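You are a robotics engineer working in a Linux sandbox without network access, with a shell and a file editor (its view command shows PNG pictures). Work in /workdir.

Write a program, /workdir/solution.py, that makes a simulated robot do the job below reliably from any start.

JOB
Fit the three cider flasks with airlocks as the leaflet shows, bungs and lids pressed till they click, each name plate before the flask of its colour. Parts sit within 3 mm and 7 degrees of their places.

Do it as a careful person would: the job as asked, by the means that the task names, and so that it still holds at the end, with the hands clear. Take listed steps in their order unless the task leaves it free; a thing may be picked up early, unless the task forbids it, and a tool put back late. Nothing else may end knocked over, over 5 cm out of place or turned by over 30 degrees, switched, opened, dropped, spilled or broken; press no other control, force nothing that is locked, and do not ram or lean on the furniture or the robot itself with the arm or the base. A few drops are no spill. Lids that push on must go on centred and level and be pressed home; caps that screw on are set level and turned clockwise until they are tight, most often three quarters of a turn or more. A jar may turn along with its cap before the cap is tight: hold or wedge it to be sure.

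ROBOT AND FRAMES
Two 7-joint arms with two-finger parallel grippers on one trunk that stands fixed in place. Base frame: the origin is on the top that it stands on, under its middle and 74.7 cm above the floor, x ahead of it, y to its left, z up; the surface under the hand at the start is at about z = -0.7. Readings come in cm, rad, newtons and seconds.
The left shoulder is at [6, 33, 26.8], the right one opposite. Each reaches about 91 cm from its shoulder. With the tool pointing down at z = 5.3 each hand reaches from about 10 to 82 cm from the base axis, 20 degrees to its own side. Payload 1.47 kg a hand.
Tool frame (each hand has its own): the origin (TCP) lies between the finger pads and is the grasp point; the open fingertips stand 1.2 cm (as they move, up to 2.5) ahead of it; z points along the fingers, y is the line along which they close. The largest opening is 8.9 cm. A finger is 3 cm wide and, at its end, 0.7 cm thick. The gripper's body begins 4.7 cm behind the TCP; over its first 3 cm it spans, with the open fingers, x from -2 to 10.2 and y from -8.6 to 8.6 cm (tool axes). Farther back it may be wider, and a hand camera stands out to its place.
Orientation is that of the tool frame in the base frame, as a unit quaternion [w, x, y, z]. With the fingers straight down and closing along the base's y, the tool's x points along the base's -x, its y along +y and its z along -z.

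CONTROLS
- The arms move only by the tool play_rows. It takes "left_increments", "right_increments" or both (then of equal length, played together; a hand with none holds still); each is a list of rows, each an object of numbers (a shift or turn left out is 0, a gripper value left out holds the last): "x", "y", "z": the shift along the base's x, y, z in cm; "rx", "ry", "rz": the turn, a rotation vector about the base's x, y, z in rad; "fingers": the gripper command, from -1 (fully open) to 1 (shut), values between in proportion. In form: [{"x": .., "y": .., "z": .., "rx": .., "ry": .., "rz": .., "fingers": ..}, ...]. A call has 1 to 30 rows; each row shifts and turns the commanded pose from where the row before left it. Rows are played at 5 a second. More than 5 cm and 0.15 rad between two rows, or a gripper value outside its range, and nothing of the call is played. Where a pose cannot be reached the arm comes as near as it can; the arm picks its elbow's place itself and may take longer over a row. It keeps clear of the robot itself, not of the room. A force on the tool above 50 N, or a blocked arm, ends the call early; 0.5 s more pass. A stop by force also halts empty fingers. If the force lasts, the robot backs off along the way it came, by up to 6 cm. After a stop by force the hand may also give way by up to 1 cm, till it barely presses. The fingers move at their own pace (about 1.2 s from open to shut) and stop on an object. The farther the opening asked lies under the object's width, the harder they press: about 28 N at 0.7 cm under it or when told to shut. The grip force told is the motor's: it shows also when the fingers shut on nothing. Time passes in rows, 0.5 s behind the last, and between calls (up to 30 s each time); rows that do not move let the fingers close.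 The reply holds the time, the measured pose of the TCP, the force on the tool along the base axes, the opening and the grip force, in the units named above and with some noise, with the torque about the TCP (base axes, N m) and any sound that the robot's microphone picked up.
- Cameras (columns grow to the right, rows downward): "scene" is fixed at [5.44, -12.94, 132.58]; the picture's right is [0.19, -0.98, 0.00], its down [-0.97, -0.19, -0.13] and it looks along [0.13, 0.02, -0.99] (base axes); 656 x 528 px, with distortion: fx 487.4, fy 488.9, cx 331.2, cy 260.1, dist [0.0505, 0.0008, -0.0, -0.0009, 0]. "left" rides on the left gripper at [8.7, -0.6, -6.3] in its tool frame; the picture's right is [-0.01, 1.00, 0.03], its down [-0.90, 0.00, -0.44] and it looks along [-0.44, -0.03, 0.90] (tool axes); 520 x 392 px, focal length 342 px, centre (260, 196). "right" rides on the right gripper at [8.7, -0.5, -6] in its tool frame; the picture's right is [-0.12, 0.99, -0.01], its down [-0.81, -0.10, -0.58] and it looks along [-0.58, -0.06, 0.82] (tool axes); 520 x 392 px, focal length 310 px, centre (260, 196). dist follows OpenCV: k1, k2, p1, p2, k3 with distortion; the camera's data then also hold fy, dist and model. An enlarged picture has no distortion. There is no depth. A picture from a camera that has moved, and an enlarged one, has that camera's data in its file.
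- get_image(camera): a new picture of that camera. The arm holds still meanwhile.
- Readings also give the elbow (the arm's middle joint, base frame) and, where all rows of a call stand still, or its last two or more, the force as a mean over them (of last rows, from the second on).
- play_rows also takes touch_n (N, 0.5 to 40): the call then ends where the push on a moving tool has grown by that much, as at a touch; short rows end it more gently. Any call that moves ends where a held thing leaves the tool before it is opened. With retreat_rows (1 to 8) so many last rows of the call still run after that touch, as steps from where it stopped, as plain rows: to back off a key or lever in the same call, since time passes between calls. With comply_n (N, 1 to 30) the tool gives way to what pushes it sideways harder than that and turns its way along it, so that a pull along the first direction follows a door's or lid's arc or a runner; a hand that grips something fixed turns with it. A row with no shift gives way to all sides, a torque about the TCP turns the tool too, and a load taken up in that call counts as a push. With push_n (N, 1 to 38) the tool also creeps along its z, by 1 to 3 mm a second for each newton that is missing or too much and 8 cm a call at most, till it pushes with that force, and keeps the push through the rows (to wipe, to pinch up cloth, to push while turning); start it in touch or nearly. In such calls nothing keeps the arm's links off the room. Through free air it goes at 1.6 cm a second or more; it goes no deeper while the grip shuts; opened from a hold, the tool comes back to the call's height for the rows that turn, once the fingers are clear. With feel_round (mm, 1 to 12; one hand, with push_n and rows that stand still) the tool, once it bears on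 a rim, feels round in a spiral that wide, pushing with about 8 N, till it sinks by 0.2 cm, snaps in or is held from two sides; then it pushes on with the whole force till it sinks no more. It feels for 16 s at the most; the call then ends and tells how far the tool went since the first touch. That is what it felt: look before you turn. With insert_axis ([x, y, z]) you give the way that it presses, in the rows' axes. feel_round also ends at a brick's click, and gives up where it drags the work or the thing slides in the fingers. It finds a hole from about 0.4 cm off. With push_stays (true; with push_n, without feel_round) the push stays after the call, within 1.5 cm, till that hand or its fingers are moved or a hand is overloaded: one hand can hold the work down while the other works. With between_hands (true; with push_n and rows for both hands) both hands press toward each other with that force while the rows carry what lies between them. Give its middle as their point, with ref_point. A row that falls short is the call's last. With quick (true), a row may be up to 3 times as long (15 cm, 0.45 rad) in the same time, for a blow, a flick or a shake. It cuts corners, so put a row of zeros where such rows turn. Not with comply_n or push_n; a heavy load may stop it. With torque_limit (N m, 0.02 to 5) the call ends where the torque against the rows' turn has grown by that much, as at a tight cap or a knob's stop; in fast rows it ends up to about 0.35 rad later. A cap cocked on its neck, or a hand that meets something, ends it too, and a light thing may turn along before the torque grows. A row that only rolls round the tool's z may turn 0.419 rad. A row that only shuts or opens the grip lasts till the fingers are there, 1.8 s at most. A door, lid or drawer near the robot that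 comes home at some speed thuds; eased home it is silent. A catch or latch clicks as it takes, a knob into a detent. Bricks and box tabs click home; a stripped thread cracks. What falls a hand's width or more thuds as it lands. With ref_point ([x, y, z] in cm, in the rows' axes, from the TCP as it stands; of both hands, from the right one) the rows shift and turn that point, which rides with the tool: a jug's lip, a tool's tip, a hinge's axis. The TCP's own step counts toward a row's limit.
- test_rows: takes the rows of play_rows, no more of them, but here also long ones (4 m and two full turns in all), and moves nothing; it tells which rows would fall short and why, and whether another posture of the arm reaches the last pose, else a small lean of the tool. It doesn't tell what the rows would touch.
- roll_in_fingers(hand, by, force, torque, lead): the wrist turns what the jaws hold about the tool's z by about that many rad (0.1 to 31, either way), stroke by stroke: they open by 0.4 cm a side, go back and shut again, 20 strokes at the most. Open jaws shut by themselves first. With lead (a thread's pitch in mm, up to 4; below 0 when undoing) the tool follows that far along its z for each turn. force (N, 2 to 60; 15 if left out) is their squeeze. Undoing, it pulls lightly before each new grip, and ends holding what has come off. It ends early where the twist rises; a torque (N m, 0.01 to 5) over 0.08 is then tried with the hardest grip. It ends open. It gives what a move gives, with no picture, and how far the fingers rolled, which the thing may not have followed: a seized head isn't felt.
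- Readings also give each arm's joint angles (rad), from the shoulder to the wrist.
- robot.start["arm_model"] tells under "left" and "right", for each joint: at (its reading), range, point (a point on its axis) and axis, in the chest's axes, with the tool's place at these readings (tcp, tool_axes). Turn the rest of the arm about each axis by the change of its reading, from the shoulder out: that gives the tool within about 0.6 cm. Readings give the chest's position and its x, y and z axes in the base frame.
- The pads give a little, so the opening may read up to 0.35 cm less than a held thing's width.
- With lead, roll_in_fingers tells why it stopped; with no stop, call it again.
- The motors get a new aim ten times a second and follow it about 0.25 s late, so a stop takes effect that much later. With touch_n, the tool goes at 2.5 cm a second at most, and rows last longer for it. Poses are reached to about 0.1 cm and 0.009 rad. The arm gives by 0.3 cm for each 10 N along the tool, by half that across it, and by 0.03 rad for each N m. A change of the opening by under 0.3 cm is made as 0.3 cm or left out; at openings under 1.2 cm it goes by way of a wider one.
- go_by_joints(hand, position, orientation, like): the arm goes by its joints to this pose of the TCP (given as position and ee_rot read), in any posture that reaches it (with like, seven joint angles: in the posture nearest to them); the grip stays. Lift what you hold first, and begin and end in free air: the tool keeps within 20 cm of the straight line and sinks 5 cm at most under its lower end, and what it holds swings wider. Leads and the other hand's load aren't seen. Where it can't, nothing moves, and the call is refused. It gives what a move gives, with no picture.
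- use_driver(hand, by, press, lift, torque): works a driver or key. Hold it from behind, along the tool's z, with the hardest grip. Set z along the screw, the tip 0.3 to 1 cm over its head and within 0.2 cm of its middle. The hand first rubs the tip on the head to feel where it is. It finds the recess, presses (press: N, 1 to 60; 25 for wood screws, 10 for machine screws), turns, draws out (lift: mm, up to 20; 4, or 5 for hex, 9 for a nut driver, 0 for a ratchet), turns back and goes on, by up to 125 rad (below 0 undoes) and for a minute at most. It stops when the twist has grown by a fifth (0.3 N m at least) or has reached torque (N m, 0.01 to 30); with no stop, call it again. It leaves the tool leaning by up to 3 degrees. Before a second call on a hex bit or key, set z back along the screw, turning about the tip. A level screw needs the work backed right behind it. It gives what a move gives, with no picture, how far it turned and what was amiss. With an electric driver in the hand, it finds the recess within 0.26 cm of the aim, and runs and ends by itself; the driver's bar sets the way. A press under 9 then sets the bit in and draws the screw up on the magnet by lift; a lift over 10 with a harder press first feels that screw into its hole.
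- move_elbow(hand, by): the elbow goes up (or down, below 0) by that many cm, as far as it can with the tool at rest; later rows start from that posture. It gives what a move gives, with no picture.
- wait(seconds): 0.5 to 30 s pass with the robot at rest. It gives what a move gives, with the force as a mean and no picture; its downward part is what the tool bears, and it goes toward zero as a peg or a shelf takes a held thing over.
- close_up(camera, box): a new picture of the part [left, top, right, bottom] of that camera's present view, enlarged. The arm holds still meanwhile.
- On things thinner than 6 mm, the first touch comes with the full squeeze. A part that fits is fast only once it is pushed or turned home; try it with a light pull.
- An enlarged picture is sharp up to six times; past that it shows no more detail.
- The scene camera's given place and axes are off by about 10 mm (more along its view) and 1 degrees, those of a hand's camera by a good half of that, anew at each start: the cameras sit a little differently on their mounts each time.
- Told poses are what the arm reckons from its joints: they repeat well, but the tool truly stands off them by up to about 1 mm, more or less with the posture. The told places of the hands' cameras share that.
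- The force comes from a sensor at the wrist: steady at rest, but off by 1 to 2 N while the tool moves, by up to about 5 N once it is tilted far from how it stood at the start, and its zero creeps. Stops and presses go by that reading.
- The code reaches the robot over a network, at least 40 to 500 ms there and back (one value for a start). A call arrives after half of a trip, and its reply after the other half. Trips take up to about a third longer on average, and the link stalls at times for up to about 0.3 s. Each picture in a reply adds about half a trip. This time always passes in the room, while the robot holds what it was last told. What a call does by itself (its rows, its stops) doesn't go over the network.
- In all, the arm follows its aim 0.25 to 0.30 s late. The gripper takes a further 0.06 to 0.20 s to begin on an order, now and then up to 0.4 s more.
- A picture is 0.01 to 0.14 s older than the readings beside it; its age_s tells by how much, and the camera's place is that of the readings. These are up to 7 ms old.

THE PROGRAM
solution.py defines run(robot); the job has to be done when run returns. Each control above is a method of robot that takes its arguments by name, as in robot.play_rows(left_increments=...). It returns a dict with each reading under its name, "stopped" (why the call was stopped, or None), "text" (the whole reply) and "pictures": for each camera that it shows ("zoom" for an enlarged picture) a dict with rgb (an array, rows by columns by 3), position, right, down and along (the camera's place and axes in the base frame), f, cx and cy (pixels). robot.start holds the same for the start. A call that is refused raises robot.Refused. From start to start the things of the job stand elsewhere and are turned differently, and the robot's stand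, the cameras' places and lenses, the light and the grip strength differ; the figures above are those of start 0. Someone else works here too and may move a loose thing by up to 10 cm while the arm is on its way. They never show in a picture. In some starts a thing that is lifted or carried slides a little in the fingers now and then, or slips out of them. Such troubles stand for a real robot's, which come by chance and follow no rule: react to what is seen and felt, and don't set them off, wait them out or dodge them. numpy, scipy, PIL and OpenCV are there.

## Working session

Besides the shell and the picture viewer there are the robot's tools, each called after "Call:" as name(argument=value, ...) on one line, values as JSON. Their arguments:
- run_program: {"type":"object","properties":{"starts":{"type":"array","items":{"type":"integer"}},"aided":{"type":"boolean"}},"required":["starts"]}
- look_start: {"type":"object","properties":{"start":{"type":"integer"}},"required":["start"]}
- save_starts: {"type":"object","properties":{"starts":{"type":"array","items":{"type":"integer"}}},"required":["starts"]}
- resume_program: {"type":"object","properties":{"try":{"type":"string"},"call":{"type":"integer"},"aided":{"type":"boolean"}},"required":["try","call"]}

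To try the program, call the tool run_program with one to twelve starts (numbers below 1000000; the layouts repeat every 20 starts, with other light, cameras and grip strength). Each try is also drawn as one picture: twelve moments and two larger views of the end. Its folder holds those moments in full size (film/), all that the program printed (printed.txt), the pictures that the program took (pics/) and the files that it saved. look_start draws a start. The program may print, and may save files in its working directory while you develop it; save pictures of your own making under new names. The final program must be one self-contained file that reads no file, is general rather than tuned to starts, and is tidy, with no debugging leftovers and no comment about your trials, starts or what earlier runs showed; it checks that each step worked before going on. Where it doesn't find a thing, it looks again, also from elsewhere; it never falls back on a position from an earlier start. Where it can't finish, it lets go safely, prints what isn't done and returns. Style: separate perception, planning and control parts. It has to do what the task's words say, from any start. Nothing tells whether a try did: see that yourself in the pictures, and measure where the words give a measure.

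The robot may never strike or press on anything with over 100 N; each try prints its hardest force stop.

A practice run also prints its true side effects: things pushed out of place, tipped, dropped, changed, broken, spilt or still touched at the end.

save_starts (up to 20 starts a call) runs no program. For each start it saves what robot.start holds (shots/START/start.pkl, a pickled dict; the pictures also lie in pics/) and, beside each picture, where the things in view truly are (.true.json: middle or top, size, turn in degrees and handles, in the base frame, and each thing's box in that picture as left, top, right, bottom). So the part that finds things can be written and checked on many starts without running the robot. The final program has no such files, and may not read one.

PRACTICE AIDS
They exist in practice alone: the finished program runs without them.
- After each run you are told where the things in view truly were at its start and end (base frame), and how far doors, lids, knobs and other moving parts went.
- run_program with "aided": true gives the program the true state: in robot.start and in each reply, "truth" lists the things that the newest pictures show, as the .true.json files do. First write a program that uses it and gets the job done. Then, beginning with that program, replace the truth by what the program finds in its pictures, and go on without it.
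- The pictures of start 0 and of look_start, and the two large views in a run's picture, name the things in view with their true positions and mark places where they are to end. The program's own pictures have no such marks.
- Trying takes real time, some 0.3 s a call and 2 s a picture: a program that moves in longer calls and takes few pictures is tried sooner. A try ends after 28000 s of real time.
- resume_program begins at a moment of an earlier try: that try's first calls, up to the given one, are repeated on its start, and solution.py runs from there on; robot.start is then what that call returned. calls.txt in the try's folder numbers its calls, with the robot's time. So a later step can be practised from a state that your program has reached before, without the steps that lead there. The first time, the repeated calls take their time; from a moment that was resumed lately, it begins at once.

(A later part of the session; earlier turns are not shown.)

```bash
cd /workdir; ls; wc -l src/*; cat src/40_control.py
```

```text
data
dev
pics
runs
shots
solution.py
src
start0
tmp
    98 src/00_head.py
   304 src/10_models.py
   206 src/15_robot.py
   274 src/20_perception.py
   194 src/25_finding.py
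   287 src/27_parts.py
   116 src/28_near.py
   503 src/30_planning.py
   643 src/40_control.py
  2625 total
# ======================================================================================
# Control: the arms and their cameras
# ======================================================================================

TOUCH = 4.0  # the least force that is told from the sensor's noise
LEAST_STIFFNESS = 10.0  # of an outstretched arm, in N for each cm
TOOL_STEP = 0.1  # the least by which the tool moves along an axis


class Setback(Exception):
    """A step did not work out; what comes next depends on what is then seen."""


class Refusal(Setback):
    """The robot has not begun a move."""


class Driver:
    """Moves one arm at a time, and keeps the other one out of its way."""

    def __init__(self, robot, world):
        self.robot, self.world = robot, world
        self.arms = [Arm(side, robot.start) for side in ("left", "right")]
        self.clicks = 0

    def other(self, arm):
        return self.arms[arm is self.arms[0]]

    def space(self, arm, opening, **details):
        return working_space(self.world, self.arms, arm, opening, **details)

    def call(self, control, **arguments):
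        """Runs a control that moves, and takes in its readings."""
        try:
            reply = getattr(self.robot, control)(**arguments)
        except self.robot.Refused as refusal:
            raise Refusal(f"{control} was refused: {refusal}") from refusal
        self.clicks += any(sound in str(reply.get("heard")) for sound in ("snap", "click"))
        for arm in self.arms:
            arm.read(reply)
        for arm in self.arms:
            if arm.load and not arm.is_gripping:  # the grip also slackens for a moment when a part slides
                arm.read(self.robot.wait(seconds=1.0))
            if arm.load and not arm.is_gripping:
                lost, arm.load = replace(arm.load, pose=arm.tool @ arm.load.pose), None
                self.world.lose(lost)
                raise Setback(f"the {lost.shape.name} has left the fingers")
        return reply

    def look(self, arm):
        picture = self.robot.get_image(camera=arm.side)["pictures"][arm.side]
        other = self.other(arm)
        return View(picture, arm, np.vstack([MAST, arm.link_spheres(arm.posture), other.spheres(other.posture)]))

    def play(self, arm, rows, **options):
        for first in range(0, len(rows), 30):
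            reply = self.call("play_rows", **{f"{arm.side}_increments": rows[first:first + 30]}, **options)
            if reply["stopped"]:
                break
        return reply

    def set_fingers(self, arm, opening):
        self.play(arm, [{"fingers": float(np.clip(1 - 2 * opening / FULL_OPENING, -1, 1))}] * 2)

    def trace(self, arm, poses, **options):
        """Takes the tool along a row of poses, from the first one. Returns whether nothing stopped it."""
        steps = [np.concatenate(difference(*pair)).tolist() for pair in itertools.pairwise(poses)]
        rows = [dict(zip(("x", "y", "z", "rx", "ry", "rz"), step)) for step in steps]
        return not self.play(arm, rows, **options)["stopped"]

    def move(self, arm, goal, stride=3.0, **options):
        """The same straight to a pose."""
        return self.trace(arm, [arm.tool, *straight_line(arm.tool, goal, stride)], **options)

    def ease(self, arm, goal):
        """The same slowly, and no farther than to a touch."""
        return self.move(arm, goal, 0.4, touch_n=TOUCH)

    def centre(self, arm, goal):
        """Nudges the tool about a pose until the held part stands right on its place, and stays there.

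        The tool follows its aim in steps, which each end a little differently. The first nudges find out where
        these are taken. The aim is left half way between two, or the tool would step aside as the fingers open.
        """
        aim, lags, was_there = np.zeros(3), [], False
        for count in range(26):
            lags.append(arm.tool[:3, 3] - aim)
            error = carried(goal, arm.load.middle) - carried(arm.tool, arm.load.middle)
            is_there = count > 1 and length(error[:2]) < 0.02 + 0.0025 * count and abs(error[2]) < TOOL_STEP
            is_held_up = length(aim) > 4 * TOOL_STEP
            if (is_there and was_there) or is_held_up:
                break
            if count <= 1:
                nudge = np.copysign(TOOL_STEP / 3, error)
            elif is_there:
                nudge = lags[-1] - (np.min(lags, axis=0) + np.max(lags, axis=0)) / 2
            else:
                nudge = 0.5 * error + 0.4 * TOOL_STEP * (-1) ** (count // 2) * Z
            aim, was_there = aim + nudge, is_there
            self.play(arm, [dict(zip("xyz", nudge.tolist()))])

    def arrive(self, arm, goal, gently=False, play=0.25):
        """Takes the tool through free air to a pose, and makes sure that it gets there."""
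        for _ in range(3):
            unhindered = self.move(arm, goal, 0.5, touch_n=TOUCH) if gently else self.move(arm, goal)
            shift, turn = difference(arm.tool, goal)
            if length(shift) < play and length(turn) < 0.12 * play:
                return
            if not unhindered:
                break
        raise Setback(f"the {arm.side} hand is held up {length(shift):.1f} cm from its aim")

    def reach(self, arm, goal, gently=False):
        """The same on the way down to a part or a place, noting the way back."""
        arm.way_back.append(arm.tool)
        self.arrive(arm, goal, gently)

    def back_out(self, arm, keep=0):
        """Retraces the way by which the hand has come down, but for its first so many legs."""
        for goal in arm.way_back[keep:][::-1]:
            self.arrive(arm, goal, play=0.8)
            arm.way_back.pop()

    def sink(self, arm, goal, force):
        """Goes straight down past the level of a pose until a force is met. Returns how far above it the tool ends.

        If the force is not met, what the arm has not followed of the move is taken back.
        """
        aim = at_level(arm.tool, goal[2, 3] - 0.4 - force / LEAST_STIFFNESS)
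        if self.move(arm, aim, 0.25, touch_n=force):
            self.play(arm, [{"z": (arm.tool[2, 3] - aim[2, 3]).item() / 3}] * 3)
        return arm.tool[2, 3] - goal[2, 3]

    def swing(self, arm, posture):
        """Makes one joint motion. If it is refused, the tool is led along its track, provided the joints follow."""
        arm.trail.append(arm.posture)
        sweep = np.linspace(arm.posture, posture, 2 + int(np.abs(posture - arm.posture).sum() / 0.05))
        track = arm.tool_at(sweep)
        x, y, z, w = Rotation.from_matrix(track[-1, :3, :3]).as_quat().tolist()
        try:
            unhindered = not self.call("go_by_joints", hand=arm.side, position=track[-1, :3, 3].tolist(),
                                       orientation=[w, x, y, z], like=posture.tolist())["stopped"]
        except Refusal:
            followed = arm.follow(arm.posture, track)
            if followed is None or length(followed - sweep).max() > 0.3:
                raise
            unhindered = self.trace(arm, track) and length(arm.posture - posture) < 0.6
        if not unhindered:
            raise Setback(f"the {arm.side} arm is held up on its way")

    def travel(self, arm, posture):
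        """Takes an arm to a posture by its joints, at cruise level. If a leg is refused, it goes another way."""
        def is_untried(route):
            legs = itertools.pairwise([arm.posture, *route])
            return all(length(np.hstack(leg) - tried) > 0.5 for leg in legs for tried in refused)

        self.back_out(arm)
        other, refused = self.other(arm), []
        space = Space(self.world, arm, other.spheres(other.posture), arm.opening, arm.load)
        routes = (next(filter(is_untried, space.routes(arm.posture, posture, arm.trail)), None) for _ in range(6))
        for route in filter(None, routes):
            try:
                for stop in route:
                    self.swing(arm, stop)
                return
            except Refusal:
                refused.append(np.hstack([arm.posture, stop]))
        arm.unreached.append(posture)
        raise Setback(f"the {arm.side} arm has no free way")

    def park(self, arm):
        if arm.way_back or np.abs(arm.posture - arm.parking).max() > 0.3:
            self.travel(arm, arm.parking)

    def withdraw(self):
        for arm in self.arms:
            with suppress(Setback):
                self.park(arm)

    def bring(self, arm, posture):
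        self.park(self.other(arm))
        self.travel(arm, posture)

    def enter(self, visit):
        self.bring(visit.arm, visit.entry_posture)
        self.reach(visit.arm, visit.look)


# ======================================================================================
# Control: looking round
# ======================================================================================

# Whence the rack is looked at: the bearing in its frame, the angle from the vertical, and the picture's top.
RACK_SIGHTS = np.radians([(0, 35, 90), (90, 40, 90), (180, 35, 90), (-90, 15, 0)])
MOST_LOOKS = 16  # in one search


class Scout:
    """Takes the pictures from which the world is known."""

    def __init__(self, driver):
        self.driver, self.world, self.arms = driver, driver.world, driver.arms
        self.losses_searched = 0

    def viewpoints(self, arms, *view):
        """Arms and postures for a view. Those come last that take the arm a long way round from its parking."""
        remote = []
        for arm in arms:
            space = self.driver.space(arm, arm.opening)
            for posture in space.viewpoints(*view)[:9:8]:
                if space.is_roundabout(arm.parking, posture):
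                    remote.append((arm, posture))
                else:
                    yield arm, posture
        yield from remote

    def look_at(self, target, direction, distance, upward=np.zeros(3), arms=None):
        """A list with a view of a target by the handiest arm; it is empty if no arm can take one."""
        arms = arms or sorted(self.arms, key=lambda arm: abs(length((target - arm.shoulder)[:2]) - 35))
        for arm, posture in self.viewpoints(arms, target, direction, distance, upward):
            with suppress(Setback):
                self.driver.bring(arm, posture)
                return [self.driver.look(arm)]
        return []

    def locate_rack(self):
        """Looks out from high up until the rack is found. Returns the views."""
        headings, views = {arm: min(arm.heading, 25) for arm in self.arms}, []
        for turn, pitch in ((0, -12), (35, -12), (0, -30), (0, 10), (70, -12)):
            for arm in sorted(self.arms, key=lambda arm: -arm.tool[2, 3]):
                with suppress(Setback):
                    self.driver.bring(arm, lookout(arm, headings[arm] + turn, pitch))
                    arm.parking = arm.parking if turn else arm.posture
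                    views.append(self.driver.look(arm))
            self.world.rack = views and find_rack(views, self.arms, self.world.fixtures)
            if self.world.rack:
                return views
        raise Setback("the rack is not to be seen")

    def study_rack(self, views, swerve):
        """Adds views from all round the rack, and calibrates the cameras on it."""
        rack = self.world.rack
        for arm in sorted(self.arms, key=lambda arm: -length(arm.shoulder - rack.middle)):
            for bearing, slant, top in RACK_SIGHTS:
                direction = np.cos(slant) * Z + np.sin(slant) * level_direction(bearing + swerve)
                direction, upward = np.array([direction, level_direction(top)]) @ rack.pose[:3, :3].T
                views += self.look_at(rack.middle, direction, 46, upward, [arm])
        self.world.rack = calibrate(rack, views, self.world.screens())
        balance_colours(views)

    def feel_bench(self, views):
        """Finds the height of the bench by touch, and makes the cameras agree with it."""
        driver, world, opening, height = self.driver, self.world, 2.0, 1.2
        for visit in itertools.islice(bench_visits(world, self.arms, opening, height), 3):
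            with suppress(Setback):
                driver.set_fingers(visit.arm, opening)
                driver.enter(visit)
                driver.reach(visit.arm, visit.goal, gently=True)
                error = driver.sink(visit.arm, shifted(-height * Z) @ visit.goal, 1.5 * TOUCH)
                driver.back_out(visit.arm)
                if abs(error) < 0.7:
                    for thing in [world.rack, *world.loose]:
                        thing.pose = shifted(error * Z) @ thing.pose
                    world.rack = calibrate(world.rack, views, world.screens(), rise=0.0)
                    for part in world.parts(*KINDS):
                        part.scale = world.rack.scale
                    return

    def survey(self):
        """Finds the rack and all that lies about. Returns the kind of name plate for each flask."""
        world = self.world
        world.fixtures = [Thing(ARM_FOOT, shifted(arm.shoulder * (1, 1, 0))) for arm in self.arms]
        world.fixtures.append(Thing(MAST_FOOT, np.eye(4)))
        views = self.locate_rack()
        world.fixtures.append(Thing(WALL, world.rack.pose))
        for arm in self.arms:
            arm.parking = parking(world, arm)
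        for swerve in (0.0, 0.6, -0.6):
            self.study_rack(views, swerve)
            if plates := match_plates(views, world):
                self.search(list(views), FURNITURE)
                self.feel_bench(views)
                return plates
        raise Setback("the colours of the flasks can't be told apart")

    def search(self, views, furniture=()):
        """Looks over the bench until all parts, and any furniture asked for, are found or no place is left.

        It begins with two looks at each place where something has lately gone missing.
        """
        def looks_at(place, radius=6):
            return sum(length(place - spot) < radius for spot in tried)

        world, known, tried = self.world, list(self.world.loose), []
        losses, self.losses_searched = world.losses[self.losses_searched:], len(world.losses)
        for count in range(MOST_LOOKS + 1):
            targets = [loss for loss in losses if looks_at(loss, 12) < 2]
            if not targets or count == MOST_LOOKS:
                doubtful = take_stock(world, views) if views else []
                world.admit([thing for thing in doubtful if thing.shape in KINDS and looks_at(thing.middle) > 2])
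                wants_parts = any(map(world.missing, KINDS))
                unsure = [thing.middle for thing in doubtful
                          if world.missing(thing.shape) and looks_at(thing.middle) <= 2 * (thing.shape in KINDS)]
< truncated lines 325-346 >
...===============================================
# Control: moving the parts
# ======================================================================================

SEATING_PLAY = 0.35  # how far above its place a part may seem to stop and still be in it
SEEN_PLAY = 0.5  # and how far from it it may seem to the camera
CENTRE_PLAY = 0.26  # the same for a part that nothing centres
SEEN_TILT = 0.12
HELD_PRESS = 28.0  # with more than this, a part slides in the fingers
BEFORE_SLOT = 0.8  # how far in front of its slot a plate is stood to be gripped anew


class Fitter:
    """Carries out one transfer."""

    def __init__(self, driver, transfer):
        self.driver, self.world, self.transfer = driver, driver.world, transfer
        self.arm, self.kind, self.width = transfer.pick.arm, transfer.part.shape, transfer.grasp.width
        self.origin = transfer.pick

    def part_at(self, visit):
        """The part as it stands when the hand is at the goal of a visit."""
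        return replace(self.transfer.part, pose=visit.goal @ inverse(self.transfer.grasp.pose))

    def has_room(self, visit, play):
        space = self.driver.space(self.arm, (self.width, self.width + play), ignore=[self.transfer.part])
        return space.hand_room(np.array([visit.above, visit.goal])).min() > -HAND_MARGIN

    def look_at_part(self, expected):
        """Returns the part's pose as it is seen now, provided that it is near the expected one."""
        part = self.transfer.part
        follow_up(self.world, self.driver.look(self.arm), part)
        seen = replace(part, pose=nearest_spin(part, expected))
        is_gone = part not in self.world.loose or length(seen.corners - expected.corners).max() > 1.2
        if is_gone or seen.pose[:3, 2] @ expected.pose[:3, 2] < 0.97:
            raise Setback(f"the {self.kind.name} does not lie as it was seen")
        return seen.pose

    def take(self):
        """Comes down on the part, with a last look just before the fingers pass it, and grips it."""
        driver, arm, part = self.driver, self.arm, self.transfer.part
        driver.back_out(arm)
        driver.set_fingers(arm, self.width + PICK_PLAY)
        driver.enter(self.origin)
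        planned = self.part_at(self.origin)
        pose = self.look_at_part(planned)
        self.origin = self.origin.moved(pose @ inverse(planned.pose))
        if not self.has_room(self.origin, PICK_PLAY):
            raise Setback(f"the fingers have no room beside the {self.kind.name}")
        poses = np.array(straight_line(self.origin.look, self.origin.above, 0.5))
        driver.reach(arm, poses[part.distance(carried(poses, fingertip(arm.opening) * Z)) > 0.8][-1], gently=True)
        if not has_stayed(part, driver.look(arm), self.world):
            self.world.lose(part)
            raise Setback(f"the {self.kind.name} has been moved")
        driver.arrive(arm, self.origin.above, gently=True)
        driver.reach(arm, self.origin.goal, gently=True)
        self.world.loose.remove(part)
        self.grip(replace(part, pose=pose))

    def grip(self, part):
        """Closes the fingers on a part, which centres it between them."""
        driver, arm = self.driver, self.arm
        driver.set_fingers(arm, self.width - self.kind.squeeze)
        if not (arm.is_gripping and -0.8 < arm.opening - self.width < 0.45):
            self.world.lose(part)
            driver.set_fingers(arm, self.width + PICK_PLAY)
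            raise Setback(f"the fingers have not closed on the {self.kind.name}")
        in_hand = inverse(arm.tool) @ part.pose
        arm.load = replace(part, pose=shifted(-replace(part, pose=in_hand).middle * Y) @ in_hand)

    def corrected(self, planned, view, held, at_rack):
        """A visit, corrected by where a view shows the held part and, if it goes there, the rack."""
        self.arm.load = replace(held, pose=inverse(view.tool) @ held.pose)
        offset = rack_offset(view, self.world, held) if at_rack else np.eye(4)
        goal = offset @ self.part_at(planned).pose @ inverse(self.arm.load.pose)
        visit = planned.moved(goal @ inverse(planned.goal))
        visit.above = shifted(planned.above[:3, 3] - planned.goal[:3, 3]) @ goal
        if at_rack and not self.has_room(visit, PLACE_PLAY):
            raise Setback(f"the {self.kind.name} sits too far askew in the fingers")
        return visit

    def line_up(self, planned, at_rack):
        """Brings the held part over its place, as the camera sees both. Returns the corrected visit."""
        driver, arm = self.driver, self.arm
        driver.reach(arm, planned.above, gently=not at_rack)
        for _ in range(3):
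            view = driver.look(arm)
            held = find_held(replace(arm.load, pose=view.tool @ arm.load.pose), view)
            visit = self.corrected(planned, view, held, at_rack)
            shift, turn = difference(arm.tool, visit.above)
            driver.move(arm, visit.above, 1.0)
            if length(shift) < 0.4 and length(turn) < 0.05:
                break
        return visit

    def square_up(self, planned):
        """Stands a plate that is held by its faces on the board and grips it anew. Returns the corrected visit.

        The camera sees it edge-on, and can't tell how it has swung on the way.
        """
        driver, arm, seat = self.driver, self.arm, self.transfer.seat
        stand = planned.moved(shifted(self.kind.depth * seat.scale * Z - BEFORE_SLOT * seat.pose[:3, 1]))
        driver.reach(arm, stand.above)
        arm.way_back.append(arm.tool)
        driver.sink(arm, stand.goal, TOUCH)
        self.let_go()
        driver.move(arm, stand.goal, 1.0)
        self.grip(self.part_at(stand))
        view = driver.look(arm)
        return self.corrected(planned, view, find_standing(self.part_at(stand), view, self.world), at_rack=True)

    def let_go(self):
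        self.arm.load = None
        self.driver.set_fingers(self.arm, max(self.width, self.arm.opening) + PLACE_PLAY)

    def set_down(self, planned):
        """Rests the part on the bench, or in the place from which it was taken."""
        driver, arm = self.driver, self.arm
        driver.enter(planned)
        visit = self.line_up(planned, at_rack=False)
        arm.way_back.append(arm.tool)
        for _ in range(3):
            if driver.sink(arm, visit.goal, TOUCH) < SEATING_PLAY:
                break
        self.let_go()
        self.world.loose.append(self.part_at(planned))

    def lower(self, goal):
        """Lowers the held part, harder if it catches on a rim. Returns how far above its place it stops."""
        driver, arm = self.driver, self.arm
        driver.ease(arm, shifted((self.kind.depth + 0.4) * Z) @ goal)
        height = driver.sink(arm, goal, TOUCH)
        return height if height < SEATING_PLAY else driver.sink(arm, goal, 2 * TOUCH)

    def feel_in(self, goal):
        """Feels round with a held part that bears on a rim. Returns whether it has gone in, and not off the side."""
        arm, kind = self.arm, self.kind
        self.driver.play(arm, [{}] * 10, push_n=min(kind.press + 2, HELD_PRESS), feel_round=5, insert_axis=[0, 0, -1])
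        shift, _ = difference(goal, arm.tool)
        return shift[2] < max(SEATING_PLAY, 0.4 * kind.depth) and length(shift) < 1.2

    def insert(self, planned):
        """Puts the held part into its place, feeling round for it if need be. Returns whether it is in."""
        driver, arm, kind = self.driver, self.arm, self.kind
        goal = self.line_up(planned, at_rack=True).goal
        arm.way_back.append(arm.tool)
        if kind.let_go:
            if is_clear := driver.ease(arm, goal):
                driver.centre(arm, goal)
            return is_clear
        height = self.lower(goal)
        return height < SEATING_PLAY or (height < kind.depth + SEATING_PLAY and self.feel_in(goal))

    def insert_edge_on(self, planned):
        """The same for a plate that is held by its faces, which is tried at several places over its slot.

        If it stops half way in, it has swung in the fingers.
        """
        driver, arm, seat = self.driver, self.arm, self.transfer.seat
        visit, depth = self.square_up(planned), self.kind.depth * seat.scale
        for shift in (0.0, 0.3, -0.3, 0.6, -0.6, 0.0):
            goal = shifted(shift * seat.pose[:3, 0]) @ visit.goal
            over = shifted((depth + 0.7) * Z) @ goal
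            driver.move(arm, at_level(arm.tool, over[2, 3]))
            arm.way_back[-1] = shifted(Z) @ over
            driver.move(arm, over, 0.5)
            height = self.lower(goal)
            if height < depth - 0.25:
                return height < SEATING_PLAY
        return height < depth + SEATING_PLAY and self.feel_in(goal)

    def press_home(self):
        """Presses on the part's closed top with the fingertips."""
        driver, arm, part = self.driver, self.arm, self.transfer.seat
        opening, tool = 1.5, arm.tool
        corner = -PAD_WIDTH / 2 * np.clip(tool[2, 0] / 0.2, -1, 1)
        tip = carried(tool, (corner, 0, fingertip(opening)))
        tip[2] = Thing(finger_shape(opening), tool).corners[:, 2].min()
        touching = shifted(part.to_world(self.kind.height * Z) - tip) @ tool
        driver.arrive(arm, at_level(tool, touching[2, 3] + 1.2))
        arm.way_back[2:] = [arm.tool]
        driver.set_fingers(arm, opening)
        if arm.is_gripping:
            self.let_go()
            raise Setback(f"the {self.kind.name} stands too high to be pressed")
        driver.arrive(arm, shifted(1.2 * Z) @ touching)
        arm.way_back.append(arm.tool)
        driver.sink(arm, touching, self.kind.press)

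    def check_seated(self):
        """Looks whether the part is in its seat; if not, it counts as loose or lost again."""
        seat = self.transfer.seat
        self.driver.back_out(self.arm, keep=1)
        found = find_seated(seat, self.driver.look(self.arm), self.world)
        if not found:
            self.world.lose(seat)
            raise Setback(f"the {self.kind.name} is not where it was left")
        is_off = length(found.middle - seat.middle) > (SEEN_PLAY if self.kind.press else CENTRE_PLAY)
        if self.kind.clicks or is_off or found.pose[2, 2] < np.cos(SEEN_TILT):
            self.world.loose.append(found)
            raise Setback(f"the {self.kind.name} is not home")

    def seat(self):
        """Puts the part into its seat, and makes sure that it is home: by its click if it has one."""
        def has_clicked():
            return self.kind.clicks and driver.clicks > clicks

        driver, arm, place = self.driver, self.arm, self.transfer.place
        driver.enter(place)
        clicks = driver.clicks
        insert = self.insert_edge_on if self.width < EDGE_ON_WIDTH else self.insert
        for _ in range(3):
            driver.back_out(arm, keep=1)
            if insert(place) or has_clicked():
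                break
        else:
            raise Setback(f"the {self.kind.name} does not go into its place")
        if not (self.kind.let_go or has_clicked()):
            driver.sink(arm, arm.tool, min(self.kind.press, HELD_PRESS))
        self.let_go()
        if self.kind.clicks and not has_clicked():
            with suppress(Setback):
                self.press_home()
        if not has_clicked():
            self.check_seated()


# ======================================================================================
# Control: the job
# ======================================================================================

FLASK_ORDER = (1, 0, 2)  # the middle flask is the hardest to get at once the others are fitted
ATTEMPTS = 6


class Job:
    """Works through the leaflet's steps."""

    def __init__(self, robot):
        self.world = World()
        self.driver = Driver(robot, self.world)
        self.scout = Scout(self.driver)

    def plan(self, kind, flask):
        """The next transfer towards filling a seat, or None.

        Parts that can't be got at may have been mistaken, as may a rest next to them; they are looked for anew.
        """
        world = self.world
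        for _ in range(2):
            if len(world.losses) > self.scout.losses_searched or not world.parts(kind):
                self.scout.search([])
            transfer, parts = next_transfer(world, self.driver.arms, world.seat(kind, flask)), world.parts(kind)
            if transfer or not parts:
                return transfer
            for thing in world.parts(kind, REST):
                if any(thing.distance(part.corners).min() < 6 for part in parts):
                    world.lose(thing)
        return None

    def attempt(self, transfer, flask):
        fitter = Fitter(self.driver, transfer)
        try:
            fitter.take()
            if transfer.seat:
                fitter.seat()
                self.world.fitted[fitter.kind, flask] = transfer.seat
                fitter.arm.shunned, fitter.arm.unreached = [], []
            else:
                fitter.set_down(transfer.place)
            self.driver.back_out(fitter.arm)
        except Setback as setback:
            print(f"Setback: {setback}.")
            fitter.arm.shunned.append(fitter.arm.posture)
            self.recover(fitter)

    def recover(self, fitter):
        """Puts back what is still held, and lifts the hand clear."""
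        for _ in range(3):
            with suppress(Setback):
                if fitter.arm.load:
                    fitter.set_down(fitter.origin)
                self.driver.back_out(fitter.arm)
                return
        raise Setback(f"the {fitter.arm.side} hand can't be got clear")

    def fill(self, kind, flask):
        for _ in range(ATTEMPTS):
            if (kind, flask) in self.world.fitted or not (transfer := self.plan(kind, flask)):
                break
            self.attempt(transfer, flask)

    def work(self):
        """Goes round the flasks twice in each step, as a seat may be easier to fill once other parts are gone."""
        plates = self.scout.survey()
        for flask in 2 * FLASK_ORDER:
            self.fill(plates[flask], flask)
        for step, kind in enumerate(AIRLOCK):
            for flask in 2 * FLASK_ORDER:
                if step == 0 or (AIRLOCK[step - 1], flask) in self.world.fitted:
                    self.fill(kind, flask)

    def report(self):
        undone = []
        for flask, where in enumerate(("left", "middle", "right")):
            for name, kinds in [("name plate", PLATES)] + [(kind.name, [kind]) for kind in AIRLOCK]:
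                if not any((kind, flask) in self.world.fitted for kind in kinds):
                    undone.append(f"the {name} of the {where} flask")
        print("Not done: " + ", ".join(undone) + "." if undone else "All three flasks are fitted.")


def run(robot):
    job = Job(robot)
    try:
        job.work()
    except Setback as setback:
        print(f"Giving up: {setback}.")
    job.driver.withdraw()
    job.report()
```

```bash
cd /workdir; sed -n 322,348p src/40_control.py; cat src/27_parts.py src/28_near.py
```

```text
            plate.pose = name_upright(seen, views).pose


# ======================================================================================
# Control: moving the parts
# ======================================================================================

SEATING_PLAY = 0.35  # how far above its place a part may seem to stop and still be in it
SEEN_PLAY = 0.5  # and how far from it it may seem to the camera
CENTRE_PLAY = 0.26  # the same for a part that nothing centres
SEEN_TILT = 0.12
HELD_PRESS = 28.0  # with more than this, a part slides in the fingers
BEFORE_SLOT = 0.8  # how far in front of its slot a plate is stood to be gripped anew


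class Fitter:
    """Carries out one transfer."""

    def __init__(self, driver, transfer):
        self.driver, self.world, self.transfer = driver, driver.world, transfer
        self.arm, self.kind, self.width = transfer.pick.arm, transfer.part.shape, transfer.grasp.width
        self.origin = transfer.pick

    def part_at(self, visit):
        """The part as it stands when the hand is at the goal of a visit."""
        return replace(self.transfer.part, pose=visit.goal @ inverse(self.transfer.grasp.pose))

# ======================================================================================
# Perception: finding the parts
# ======================================================================================

LEAST_LIKENESS = 0.2
GOOD_LIKENESS = 0.38
SURE_LIKENESS = 0.52
MOUTH_DARKNESS = 0.5  # how much darker than its rim the mouth of a bell is at least
WOOD_SPREAD = (0.07, 0.1, 0.45)  # of the bench's tint
REST_ROLLS = turned(X, [0, np.pi / 2, np.pi])  # the rest stands on its foot, its side or its top


def on_bench(view, world):
    """The pixels that show where a part can lie, or one that is not known yet."""
    rays = view.rays
    spots = view.eye + rays * ((world.table + 1 - view.eye[2]) / np.minimum(rays[..., 2:], -0.05))
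    inside = world.over_bench(spots)
    tall = [thing for thing in world.screens() if thing.shape not in (BLOCK, REST, RACK)]
    return inside & view.uncovered([*tall, replace(world.rack, shape=Shape("flasks", RACK.solids[1:]))])


def colour_chances(view, world):
    """For each kind, the chance that a pixel has its colour and not that of the wood or of anything else."""
    def odds(tint, spread):
        return np.exp(-0.5 * length((tints - np.float32(tint)) / np.float32(spread)) ** 2)

    if not view.chances:
        tints, bench = view.tints, on_bench(view, world)
        wood = np.median(tints[bench] if bench.mean() > 0.02 else tints.reshape(-1, 3), axis=0)
        against = odds(wood, WOOD_SPREAD) + 0.02
        view.chances = {kind: 1 - against / (against + odds(kind.tint + wood * Z, kind.tint_spread)) for kind in KINDS}
    return view.chances


def likeness(part, views, world):
    """How well the views agree with a part's edges and colour, from 0 to 1."""
    inside, beside = [[0.0]], [[0.0]]
    for view in views:
        chances, seen = colour_chances(view, world)[part.shape], view.uncovered([])
        rim = int(view.zoom(part)) + 2
        inside.append(chances[seen & view.silhouette([part])])
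        beside.append(chances[seen & view.silhouette([part], rim) & ~view.silhouette([part], 1)])
    colour = np.concatenate(inside).mean() * ramp(np.concatenate(beside).mean(), 1.1, 0.3)
    return support(part, views, world.things()) * np.sqrt(colour)


def likely_spots(kind, views, masks, world):
    """Places over the bench where the views show a patch of a kind's colour."""
    frame, cells = shifted(MAP_CORNER + (world.table + 0.6 * kind.height) * Z), tuple(2 * MAP_SIZE)
    patches, weights = [], []
    for view, mask in zip(views, masks):
        plan = view.seen_from_above(colour_chances(view, world)[kind] * mask, frame, cells, 0.5)
        weights.append(view.seen_from_above(mask, frame, cells, 0.5))
        ground = cv2.blur(plan, (25, 25)) / (cv2.blur(weights[-1], (25, 25)) + 0.01)
        patches.append(np.maximum(cv2.GaussianBlur(plan, (0, 0), 3.0) - np.minimum(1.5 * ground, ground + 0.05), 0))
    scores = mean_of_views(patches, weights) + 0.3 * np.max(patches, axis=0) - 0.04
    return [carried(frame, (column / 2, row / 2, 0)) for row, column in peaks_of(scores, 12, 9)]


def attitudes(kind):
    """The ways in which a part can rest, in groups that differ in tilt; the upright ones come first."""
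    if not kind.is_round:
        return [turned(Z, full_circle(9) / 2), turned(Z, full_circle(3) / 4) @ turned(X, -np.pi / 2)]
    return [turned(Z, full_circle(10 if tilt % 180 else 1)) @ turned(X, -np.radians(tilt)) for tilt in (0, *kind.tilts)]


def best_views(thing, views, world, share=0.6):
    """The three sharpest views that show a good share of a thing."""
    views = sorted(views, key=lambda view: -view.zoom(thing))
    showing = (view for view in views
               if view.shows(thing.corners).any() and share_shown(thing, [view], world.things()) > share)
    return list(itertools.islice(showing, 3))


def name_upright(plate, views):
    """A fallen plate, turned about its middle so that its name reads the right way up, if a view shows a face."""
    face = np.mgrid[-1.9:2:0.1, 0:1, -1.9:2:0.1].reshape(3, -1).T
    ink = np.zeros(len(face))
    for view in views:
        facing = unit(plate.to_local(view.eye))[1]
        points = plate.to_world(face + plate.shape.middle + np.copysign(0.4, facing) * Y)
        colours = sampled(view.rgb, view.project(points)[None])[0]
        ink += ramp(abs(facing), 0.2, 0.4) * length(colours - np.median(colours, axis=0))
    spins = turned(Y, full_circle(4))
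    heights = face @ spins[:, :3, 2].T + plate.shape.middle[2]
    return turned_over(plate, spins[np.argmax(ink @ ramp(np.abs(heights - NAME_HEIGHT), 0.9, 0.3))])


def mouth_at_foot(bell, views):
    """A bell, turned end for end if that puts its foot where the views show its dark mouth."""
    rings, evidence = np.multiply.outer((0.4, 1.1), level_direction(full_circle(16))), 0.0
    for view in views:
        facing = unit(view.eye - bell.middle) @ bell.pose[:3, 2]
        colours = sampled(view.rgb, view.project(bell.to_world(rings + BELL.height * (facing > 0) * Z)))
        middle, rim = np.median(tints_of(colours)[..., 2], axis=1)
        evidence += facing * ramp(abs(facing), 0.2, 0.5) * (rim - middle - MOUTH_DARKNESS)
    return turned_over(bell, turned(X, np.pi)) if evidence > 0 else bell


def right_way_round(part, views):
    """Settles which end of a part is which, where its outline does not tell."""
    if part.shape is BELL:
        return mouth_at_foot(part, views)
    return part if part.shape.is_round or is_upright(part) else name_upright(part, views)


def stands_free(plate, world):
    """Whether a plate stands on an edge, but not in a slot."""
    return abs(plate.pose[2, 1]) < 0.6 and abs(plate.corners[:, 2].min() - world.table - BLOCK_FLOOR) > 0.3


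def floors_at(spot, is_standing_plate, world):
    """The heights at which a part can rest at a spot. A plate stands in the block, unless it has fallen beside it."""
    floors = {world.table, world.floor_at(spot)}
    if not is_standing_plate:
        return floors
    is_astray = world.losses and any(block.distance(spot[None]) > 2 for block in world.parts(BLOCK))
    return {world.table + BLOCK_FLOOR} | (floors if is_astray else set())


def accounts(kind, spot, views, world):
    """For each tilt at which a part can rest, the one that best fits the views near a spot, and its likeness."""
    size = world.rack.scale
    views = best_views(resting(kind, size, np.eye(4), world.floor_at(spot), spot), views, world)
    for group in attitudes(kind) if views else ():
        floors = floors_at(spot, not kind.is_round and group[0, 2, 2] > 0.5, world)
        guesses = [resting(kind, size, attitude, floor, spot) for attitude in group for floor in floors]
        part, _ = best_fit(guesses, views, world.things(), sliding(0.9, 0.2 if len(group) > 1 else 0.0))
        if share_shown(part, views, world.things()) > 0.5:
            part = right_way_round(part, views)
            yield part, likeness(part, views, world)


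def propped_up(guesses, views, world):
    """The best account of a part that lies askew on something or leans against it, and its likeness.

    The height of a round part is left as guessed unless there are several views. A plate is tipped each way,
    less and less, as its outline changes little with its slope.
    """
    rise, things = 0.8 * (len(views) > 1), world.things()
    raised = [replace(guess, pose=shifted(height * Z) @ guess.pose) for guess in guesses for height in {0, 2 * rise}]
    part, _ = best_fit(raised, views, things, freedom([0.8 * X, 0.8 * Y, rise * Z], 0.25 * np.eye(3)))
    for tip in () if part.shape.is_round else (0.6, 0.4, 0.25, 0.12):
        tipped = [turned_over(part, turn) for turn in turned(tip * np.array([0 * X, X, -X, Z, -Z]))]
        tipped = [resting(one.shape, one.scale, one.pose, max(one.corners[:, 2].min(), world.table), one.middle)
                  for one in tipped]
        part, _ = best_fit(tipped, views, things, freedom(1.5 * tip * np.eye(3), tip / 3 * np.eye(3)))
    part = right_way_round(part, views)
    return part, likeness(part, views, world) * ramp(part.corners[:, 2].min() - world.table, -1.2, -0.4)


def part_at(kind, spot, views, world):
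    """The part of a kind that the views show near a spot, and its likeness.

    In doubt it stands upright, unless something has gone missing nearby.
    """
    may_have_fallen = world.has_loss_near(spot)
    best, score, guesses = None, 0.0, []
    for part, like in accounts(kind, spot, views, world):
        guesses.append(part)
        if like > (1.3 if best and is_upright(best) and not may_have_fallen else 1.0) * score:
            best, score = part, like
        if score > SURE_LIKENESS and not may_have_fallen:
            break
    if may_have_fallen and LEAST_LIKENESS / 2 < score < SURE_LIKENESS:
        views = best_views(best, views, world, 0.3)
        part, like = propped_up(guesses, views, world) if len(views) > 1 else (None, 0.0)
        if like > max(1.3 * score, GOOD_LIKENESS):
            return part, like
    return best, score


def parts_near(kind, spot, views, world):
    """The part near a spot, if any, with its likeness. A doubtful one that lies off the spot gives a second start."""
    found = {}
    for _ in range(2):
        part, like = part_at(kind, spot, views, world)
        found |= {part: like} if like > LEAST_LIKENESS else {}
        if not LEAST_LIKENESS < like < SURE_LIKENESS or length((part.middle - spot)[:2]) < 0.8:
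            break
        spot = part.middle
    return found


def parts_at_seats(kind, views, world):
    """The parts of a kind that lie on seats over which something has been lost, each with its likeness."""
    found = {}
    for flask in range(len(FLASK_XS)):
        seat = world.seat(kind, flask)
        if (kind, flask) not in world.fitted and any(length((seat.middle - loss)[:2]) < 6 for loss in world.losses):
            if seen := best_views(seat, views, world, 0.3):
                part, like = propped_up([seat], seen, world)
                found |= {part: like} if like > LEAST_LIKENESS else {}
    return found


def explained(part, others, views):
    """Whether most of what the views show of a part is accounted for by others."""
    bodies = [view.silhouette([part]) for view in views]
    shared = sum((body & view.silhouette(others)).sum() for body, view in zip(bodies, views))
    return shared > 0.45 * np.sum(bodies)


def find_parts(kinds, views, world):
    """The parts of some kinds that the views show besides the known ones, each with its likeness, the surest first."""
    masks = [on_bench(view, world) for view in views]
    found, kept = {}, {}
    for kind in sorted(kinds, key=lambda kind: (not kind.is_round, kind is CUP)):
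        found |= parts_at_seats(kind, views, world)
        for spot in likely_spots(kind, views, masks, world):
            if not any(like > SURE_LIKENESS and length(part.middle - spot) < 2.5 for part, like in found.items()):
                found |= parts_near(kind, spot, views, world)
    for part in sorted(found, key=found.get, reverse=True):
        if not explained(part, [*kept, *world.parts(*KINDS)], best_views(part, views, world, 0.3)):
            kept[part] = found[part]
    return kept


def furniture_guesses(shape, views, world):
    """Poses in which the leaflet, the block or the rest might stand."""
    size = world.rack.scale
    if shape is BLOCK:
        return [Thing(BLOCK, at_level(plate.pose, world.table) @ shifted(slot * size * X), size)
                for plate in world.parts(*PLATES) if is_upright(plate) for slot in BLOCK_SLOTS]
    if shape is LEAFLET:
        masks = [view.uncovered(world.screens()) for view in views]
        model = resting(LEAFLET, 1.0, world.rack.pose, world.table)
        guesses = outline_matches(model, views, masks, np.radians(np.arange(-30, 31, 3)))
    else:
        masks = [on_bench(view, world) & view.uncovered(world.screens()) for view in views]
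        models = [resting(REST, size, roll, world.table) for roll in REST_ROLLS]
        guesses = itertools.chain(*zip(*(outline_matches(model, views, masks) for model in models)))
    return [guess for guess in guesses if world.over_bench(0.7 * guess.corners + 0.3 * guess.middle).all()][:10]


def rests_around(rest, world):
    """Guesses all round a match for the rest, which may have been made on its shadow or on the wrong holes."""
    heading = turned(Z, np.arctan2(rest.pose[1, 0], rest.pose[0, 0]))
    return [resting(REST, rest.scale, heading @ roll, world.table, rest.middle + carried(heading, (along, across, 0)))
            for roll in REST_ROLLS for along in (-6.6, -3.3, 0, 3.3, 6.6) for across in (-4, -2, 0, 2, 4)]


def overlap(thing, other):
    """Whether a corner of one thing lies deep in the other, or a good share of the first one does."""
    deepest = min(other.distance(thing.corners).min(), thing.distance(other.corners).min())
    return deepest < -1 or np.mean(other.distance(thing.to_world(thing.shape.solids[0].core)) < 0.1) > 0.15


def contrast(thing, view):
    """How much a thing's tint differs from that of the wood round it, in units of the wood's own spread."""
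    body, halo = view.silhouette([thing]), view.silhouette([thing], int(2 * view.zoom(thing)) + 1)
    return length((np.median(view.tints[body], axis=0) - np.median(view.tints[halo & ~body], axis=0)) / WOOD_SPREAD)


def best_furniture(guesses, views, world):
    """The guess that fits best, with its likeness. It counts less if little seen, or coloured like the bench."""
    found, screens = {}, world.screens()
    for guess in guesses:
        is_leaflet = guess.shape is LEAFLET
        if seen := best_views(guess, views, world, 0.3 if is_leaflet else 0.5):
            thing, score = best_fit([guess], seen, screens, sliding(1.2, 0.05, growth=0.04 * is_leaflet), 1.5)
            if not any(overlap(thing, other) for other in screens):
                stands_out = np.mean([contrast(thing, view) for view in seen])
                sights = share_shown(thing, seen, screens)
                wooden = (0.85 + 0.35 * ramp(stands_out, 0.3, 0.6)) * sights / (sights + 0.5)
                found[thing] = score * (0.7 * ramp(stands_out, 0.5, 1.5) if is_leaflet else wooden)
    return dict(sorted(found.items(), key=lambda pair: -pair[1])[:1])


def find_furniture(shape, views, world):
    """The best match for the leaflet, the block or the rest, with its likeness."""
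    found = best_furniture(furniture_guesses(shape, views, world), views, world)
    for _ in range(2 if found and shape is REST else 0):
        found = best_furniture([*found, *rests_around(*found, world)], views, world) or found
    return found


def take_stock(world, views):
    """Adds to the world what the views surely show. Returns the doubtful things, the likeliest first."""
    found = {}
    for shapes in ([LEAFLET], KINDS, [BLOCK], [REST]):
        if wanted := [shape for shape in shapes if world.missing(shape)]:
            found |= find_parts(wanted, views, world) if shapes is KINDS else find_furniture(*wanted, views, world)
            world.admit([thing for thing, like in found.items() if like > GOOD_LIKENESS])
    return [thing for thing in sorted(found, key=found.get, reverse=True) if found[thing] <= GOOD_LIKENESS]


# ======================================================================================
# Perception: close looks
# ======================================================================================


def second_thoughts(part, like, view, world):
    """A part and its likeness, or another account of it that fits a close view clearly better."""
    rivals = dict(accounts(part.shape, part.middle, [view], world))
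    askew, askew_like = propped_up([part, *rivals], [view], world)
    doubt = 1.5 if is_upright(part) and not world.has_loss_near(part.middle) else 1.15
    best = max([(part, 1.15 * like), *rivals.items(), (askew, askew_like / doubt)], key=lambda pair: pair[1])[0]
    return best, likeness(best, [view], world)


def follow_up(world, view, wanted):
    """Corrects a wanted part and the things near it by a fresh view, and forgets those that are gone."""
    colour_chances(view, world)
    for thing in sorted(world.loose, key=view.zoom, reverse=True):
        needed = 0.25 if thing is wanted else 0.7
        if view.zoom(thing) > 10 and share_shown(thing, [view], world.screens()) > needed:
            is_part = thing.shape in KINDS
            can_turn = not (is_part and thing.shape.is_round and abs(thing.pose[2, 2]) > 0.8)
            seen, score = best_fit([thing], [view], world.screens(), sliding(0.4, 0.25 / thing.radius * can_turn))
            seen = right_way_round(seen, [view]) if thing is wanted else seen
            score = likeness(seen, [view], world) if is_part else score
            if thing is wanted and score < SURE_LIKENESS:
                seen, score = second_thoughts(seen, score, view, world.without(thing))
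            if score < LEAST_LIKENESS:
                world.lose(thing)
            elif is_part:
                thing.pose = seen.pose


def has_stayed(part, view, world):
    """Whether a part is, for all that a view shows, where it was seen a moment ago."""
    if share_shown(part, [view], world.screens()) < 0.25:
        return True
    colour_chances(view, world)
    seen, _ = best_fit([part], [view], world.screens(), sliding(0.3))
    return length(seen.middle - part.middle) < 0.6 and likeness(seen, [view], world) > LEAST_LIKENESS / 2


def squeezed(part, view):
    """A held part as it looks: the fingers flatten a rubber bung."""
    if part.shape is not BUNG:
        return part
    closing = inverse(part.pose) @ view.tool[:, 1]
    flattening = 1 - (view.arm.opening + PAD_GIVE) / np.ptp(part.corners @ view.tool[:3, 1])
    return replace(part, shape=BUNG.carried(np.eye(4) - flattening * np.outer(closing, closing)))


def find_held(part, view):
    """A part in the fingers, which may have slid or swung from where it was taken.

    The simplest account that fits is preferred. The size of a hard round part tells its distance, too.
    """
    if view.arm.opening < EDGE_ON_WIDTH:
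        return part
    x, y, z = view.tool[:3, :3].T
    model, across = squeezed(part, view), unit(np.cross(y, part.middle - view.eye))
    steady, score = best_fit([model], [view], (), freedom([0.15 * across, 0.1 * y], 0.002 * np.eye(3)))
    slid, slid_score = best_fit([model], [view], (), freedom([0.6 * x, 0.1 * y, 0.6 * z], 0.002 * np.eye(3)))
    swung, swung_score = best_fit([model, slid], [view], (), freedom([0.6 * x, 0.1 * y, 0.6 * z], [0.2 * y]))
    has_slid = slid_score > 1.2 * score or abs((steady.middle - model.middle) @ across) > 0.2
    held = slid if has_slid and slid_score > 0.95 * score else steady
    held = swung if swung_score > 1.2 * max(score, slid_score) else held
    if part.shape in (CUP, BELL, LID):
        held = settle(held, [view], (), freedom(0.3 * np.eye(3)), (2.5, 1.5, 1.2, 1.0))
    return replace(part, pose=held.pose)


def assembly(world):
    """The rack and what has been fitted to it, as one thing; the bells are hidden in their cups."""
    shapes = [RACK] + [kind.carried(shifted((FLASK_XS[flask], *kind.seat)))
                       for kind, flask in world.fitted if kind is not BELL]
    whole = Shape("assembly", [solid for shape in shapes for solid in shape.solids],
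                  [mark for shape in shapes for mark in shape.marks])
    return replace(world.rack, shape=whole)


def find_standing(plate, view, world):
    """A plate that is known to stand upright between the fingers, but not how far along them."""
    colour_chances(view, world)
    along, across, _ = plate.pose[:3, :3].T
    guesses = [replace(plate, pose=shifted(shift * along) @ plate.pose) for shift in (0.0, -0.8, 0.8)]
    return best_fit(guesses, [view], (), freedom([0.5 * along, 0.1 * across]))[0]


def find_seated(seat, view, world):
    """The part that a view shows at or next to a seat, or None. In doubt it stands upright."""
    colour_chances(view, world)
    offset = rack_offset(view, world, seat)
    expected = [replace(seat, pose=offset @ seat.pose)]
    part, score = best_fit(expected, [view], world.screens(), sliding(0.25))
    if seat.shape is not BELL:  # of which too little is in view to tell its height or tilt
        cocked, cocked_score = best_fit(expected, [view], world.screens(), freedom(0.3 * np.eye(3), 0.15 * np.eye(3)))
        part = cocked if cocked_score > 1.25 * score else part
    if likeness(part, [view], world) > LEAST_LIKENESS:
        return replace(part, pose=inverse(offset) @ part.pose)
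    return None


def rack_offset(view, world, part):
    """The motion that takes the rack from where it is thought to be to where a view shows it behind a part.

    For a bell or a lid, only its cup counts. Down at the plates, too little is in view to tell the height.
    """
    if part.shape in (BELL, LID):
        cups = [world.seat(CUP, flask) for flask in range(len(FLASK_XS))]
        landmark, free = min(cups, key=lambda cup: length(cup.middle - part.middle)), sliding(0.2)
    else:
        landmark = assembly(world)
        free = freedom(0.2 * np.eye(3), 0.004 * np.eye(3)) if part.shape in AIRLOCK else sliding(0.15, 0.004)
    return fit(landmark, [view], [part, *world.fixtures], free).pose @ inverse(landmark.pose)
```

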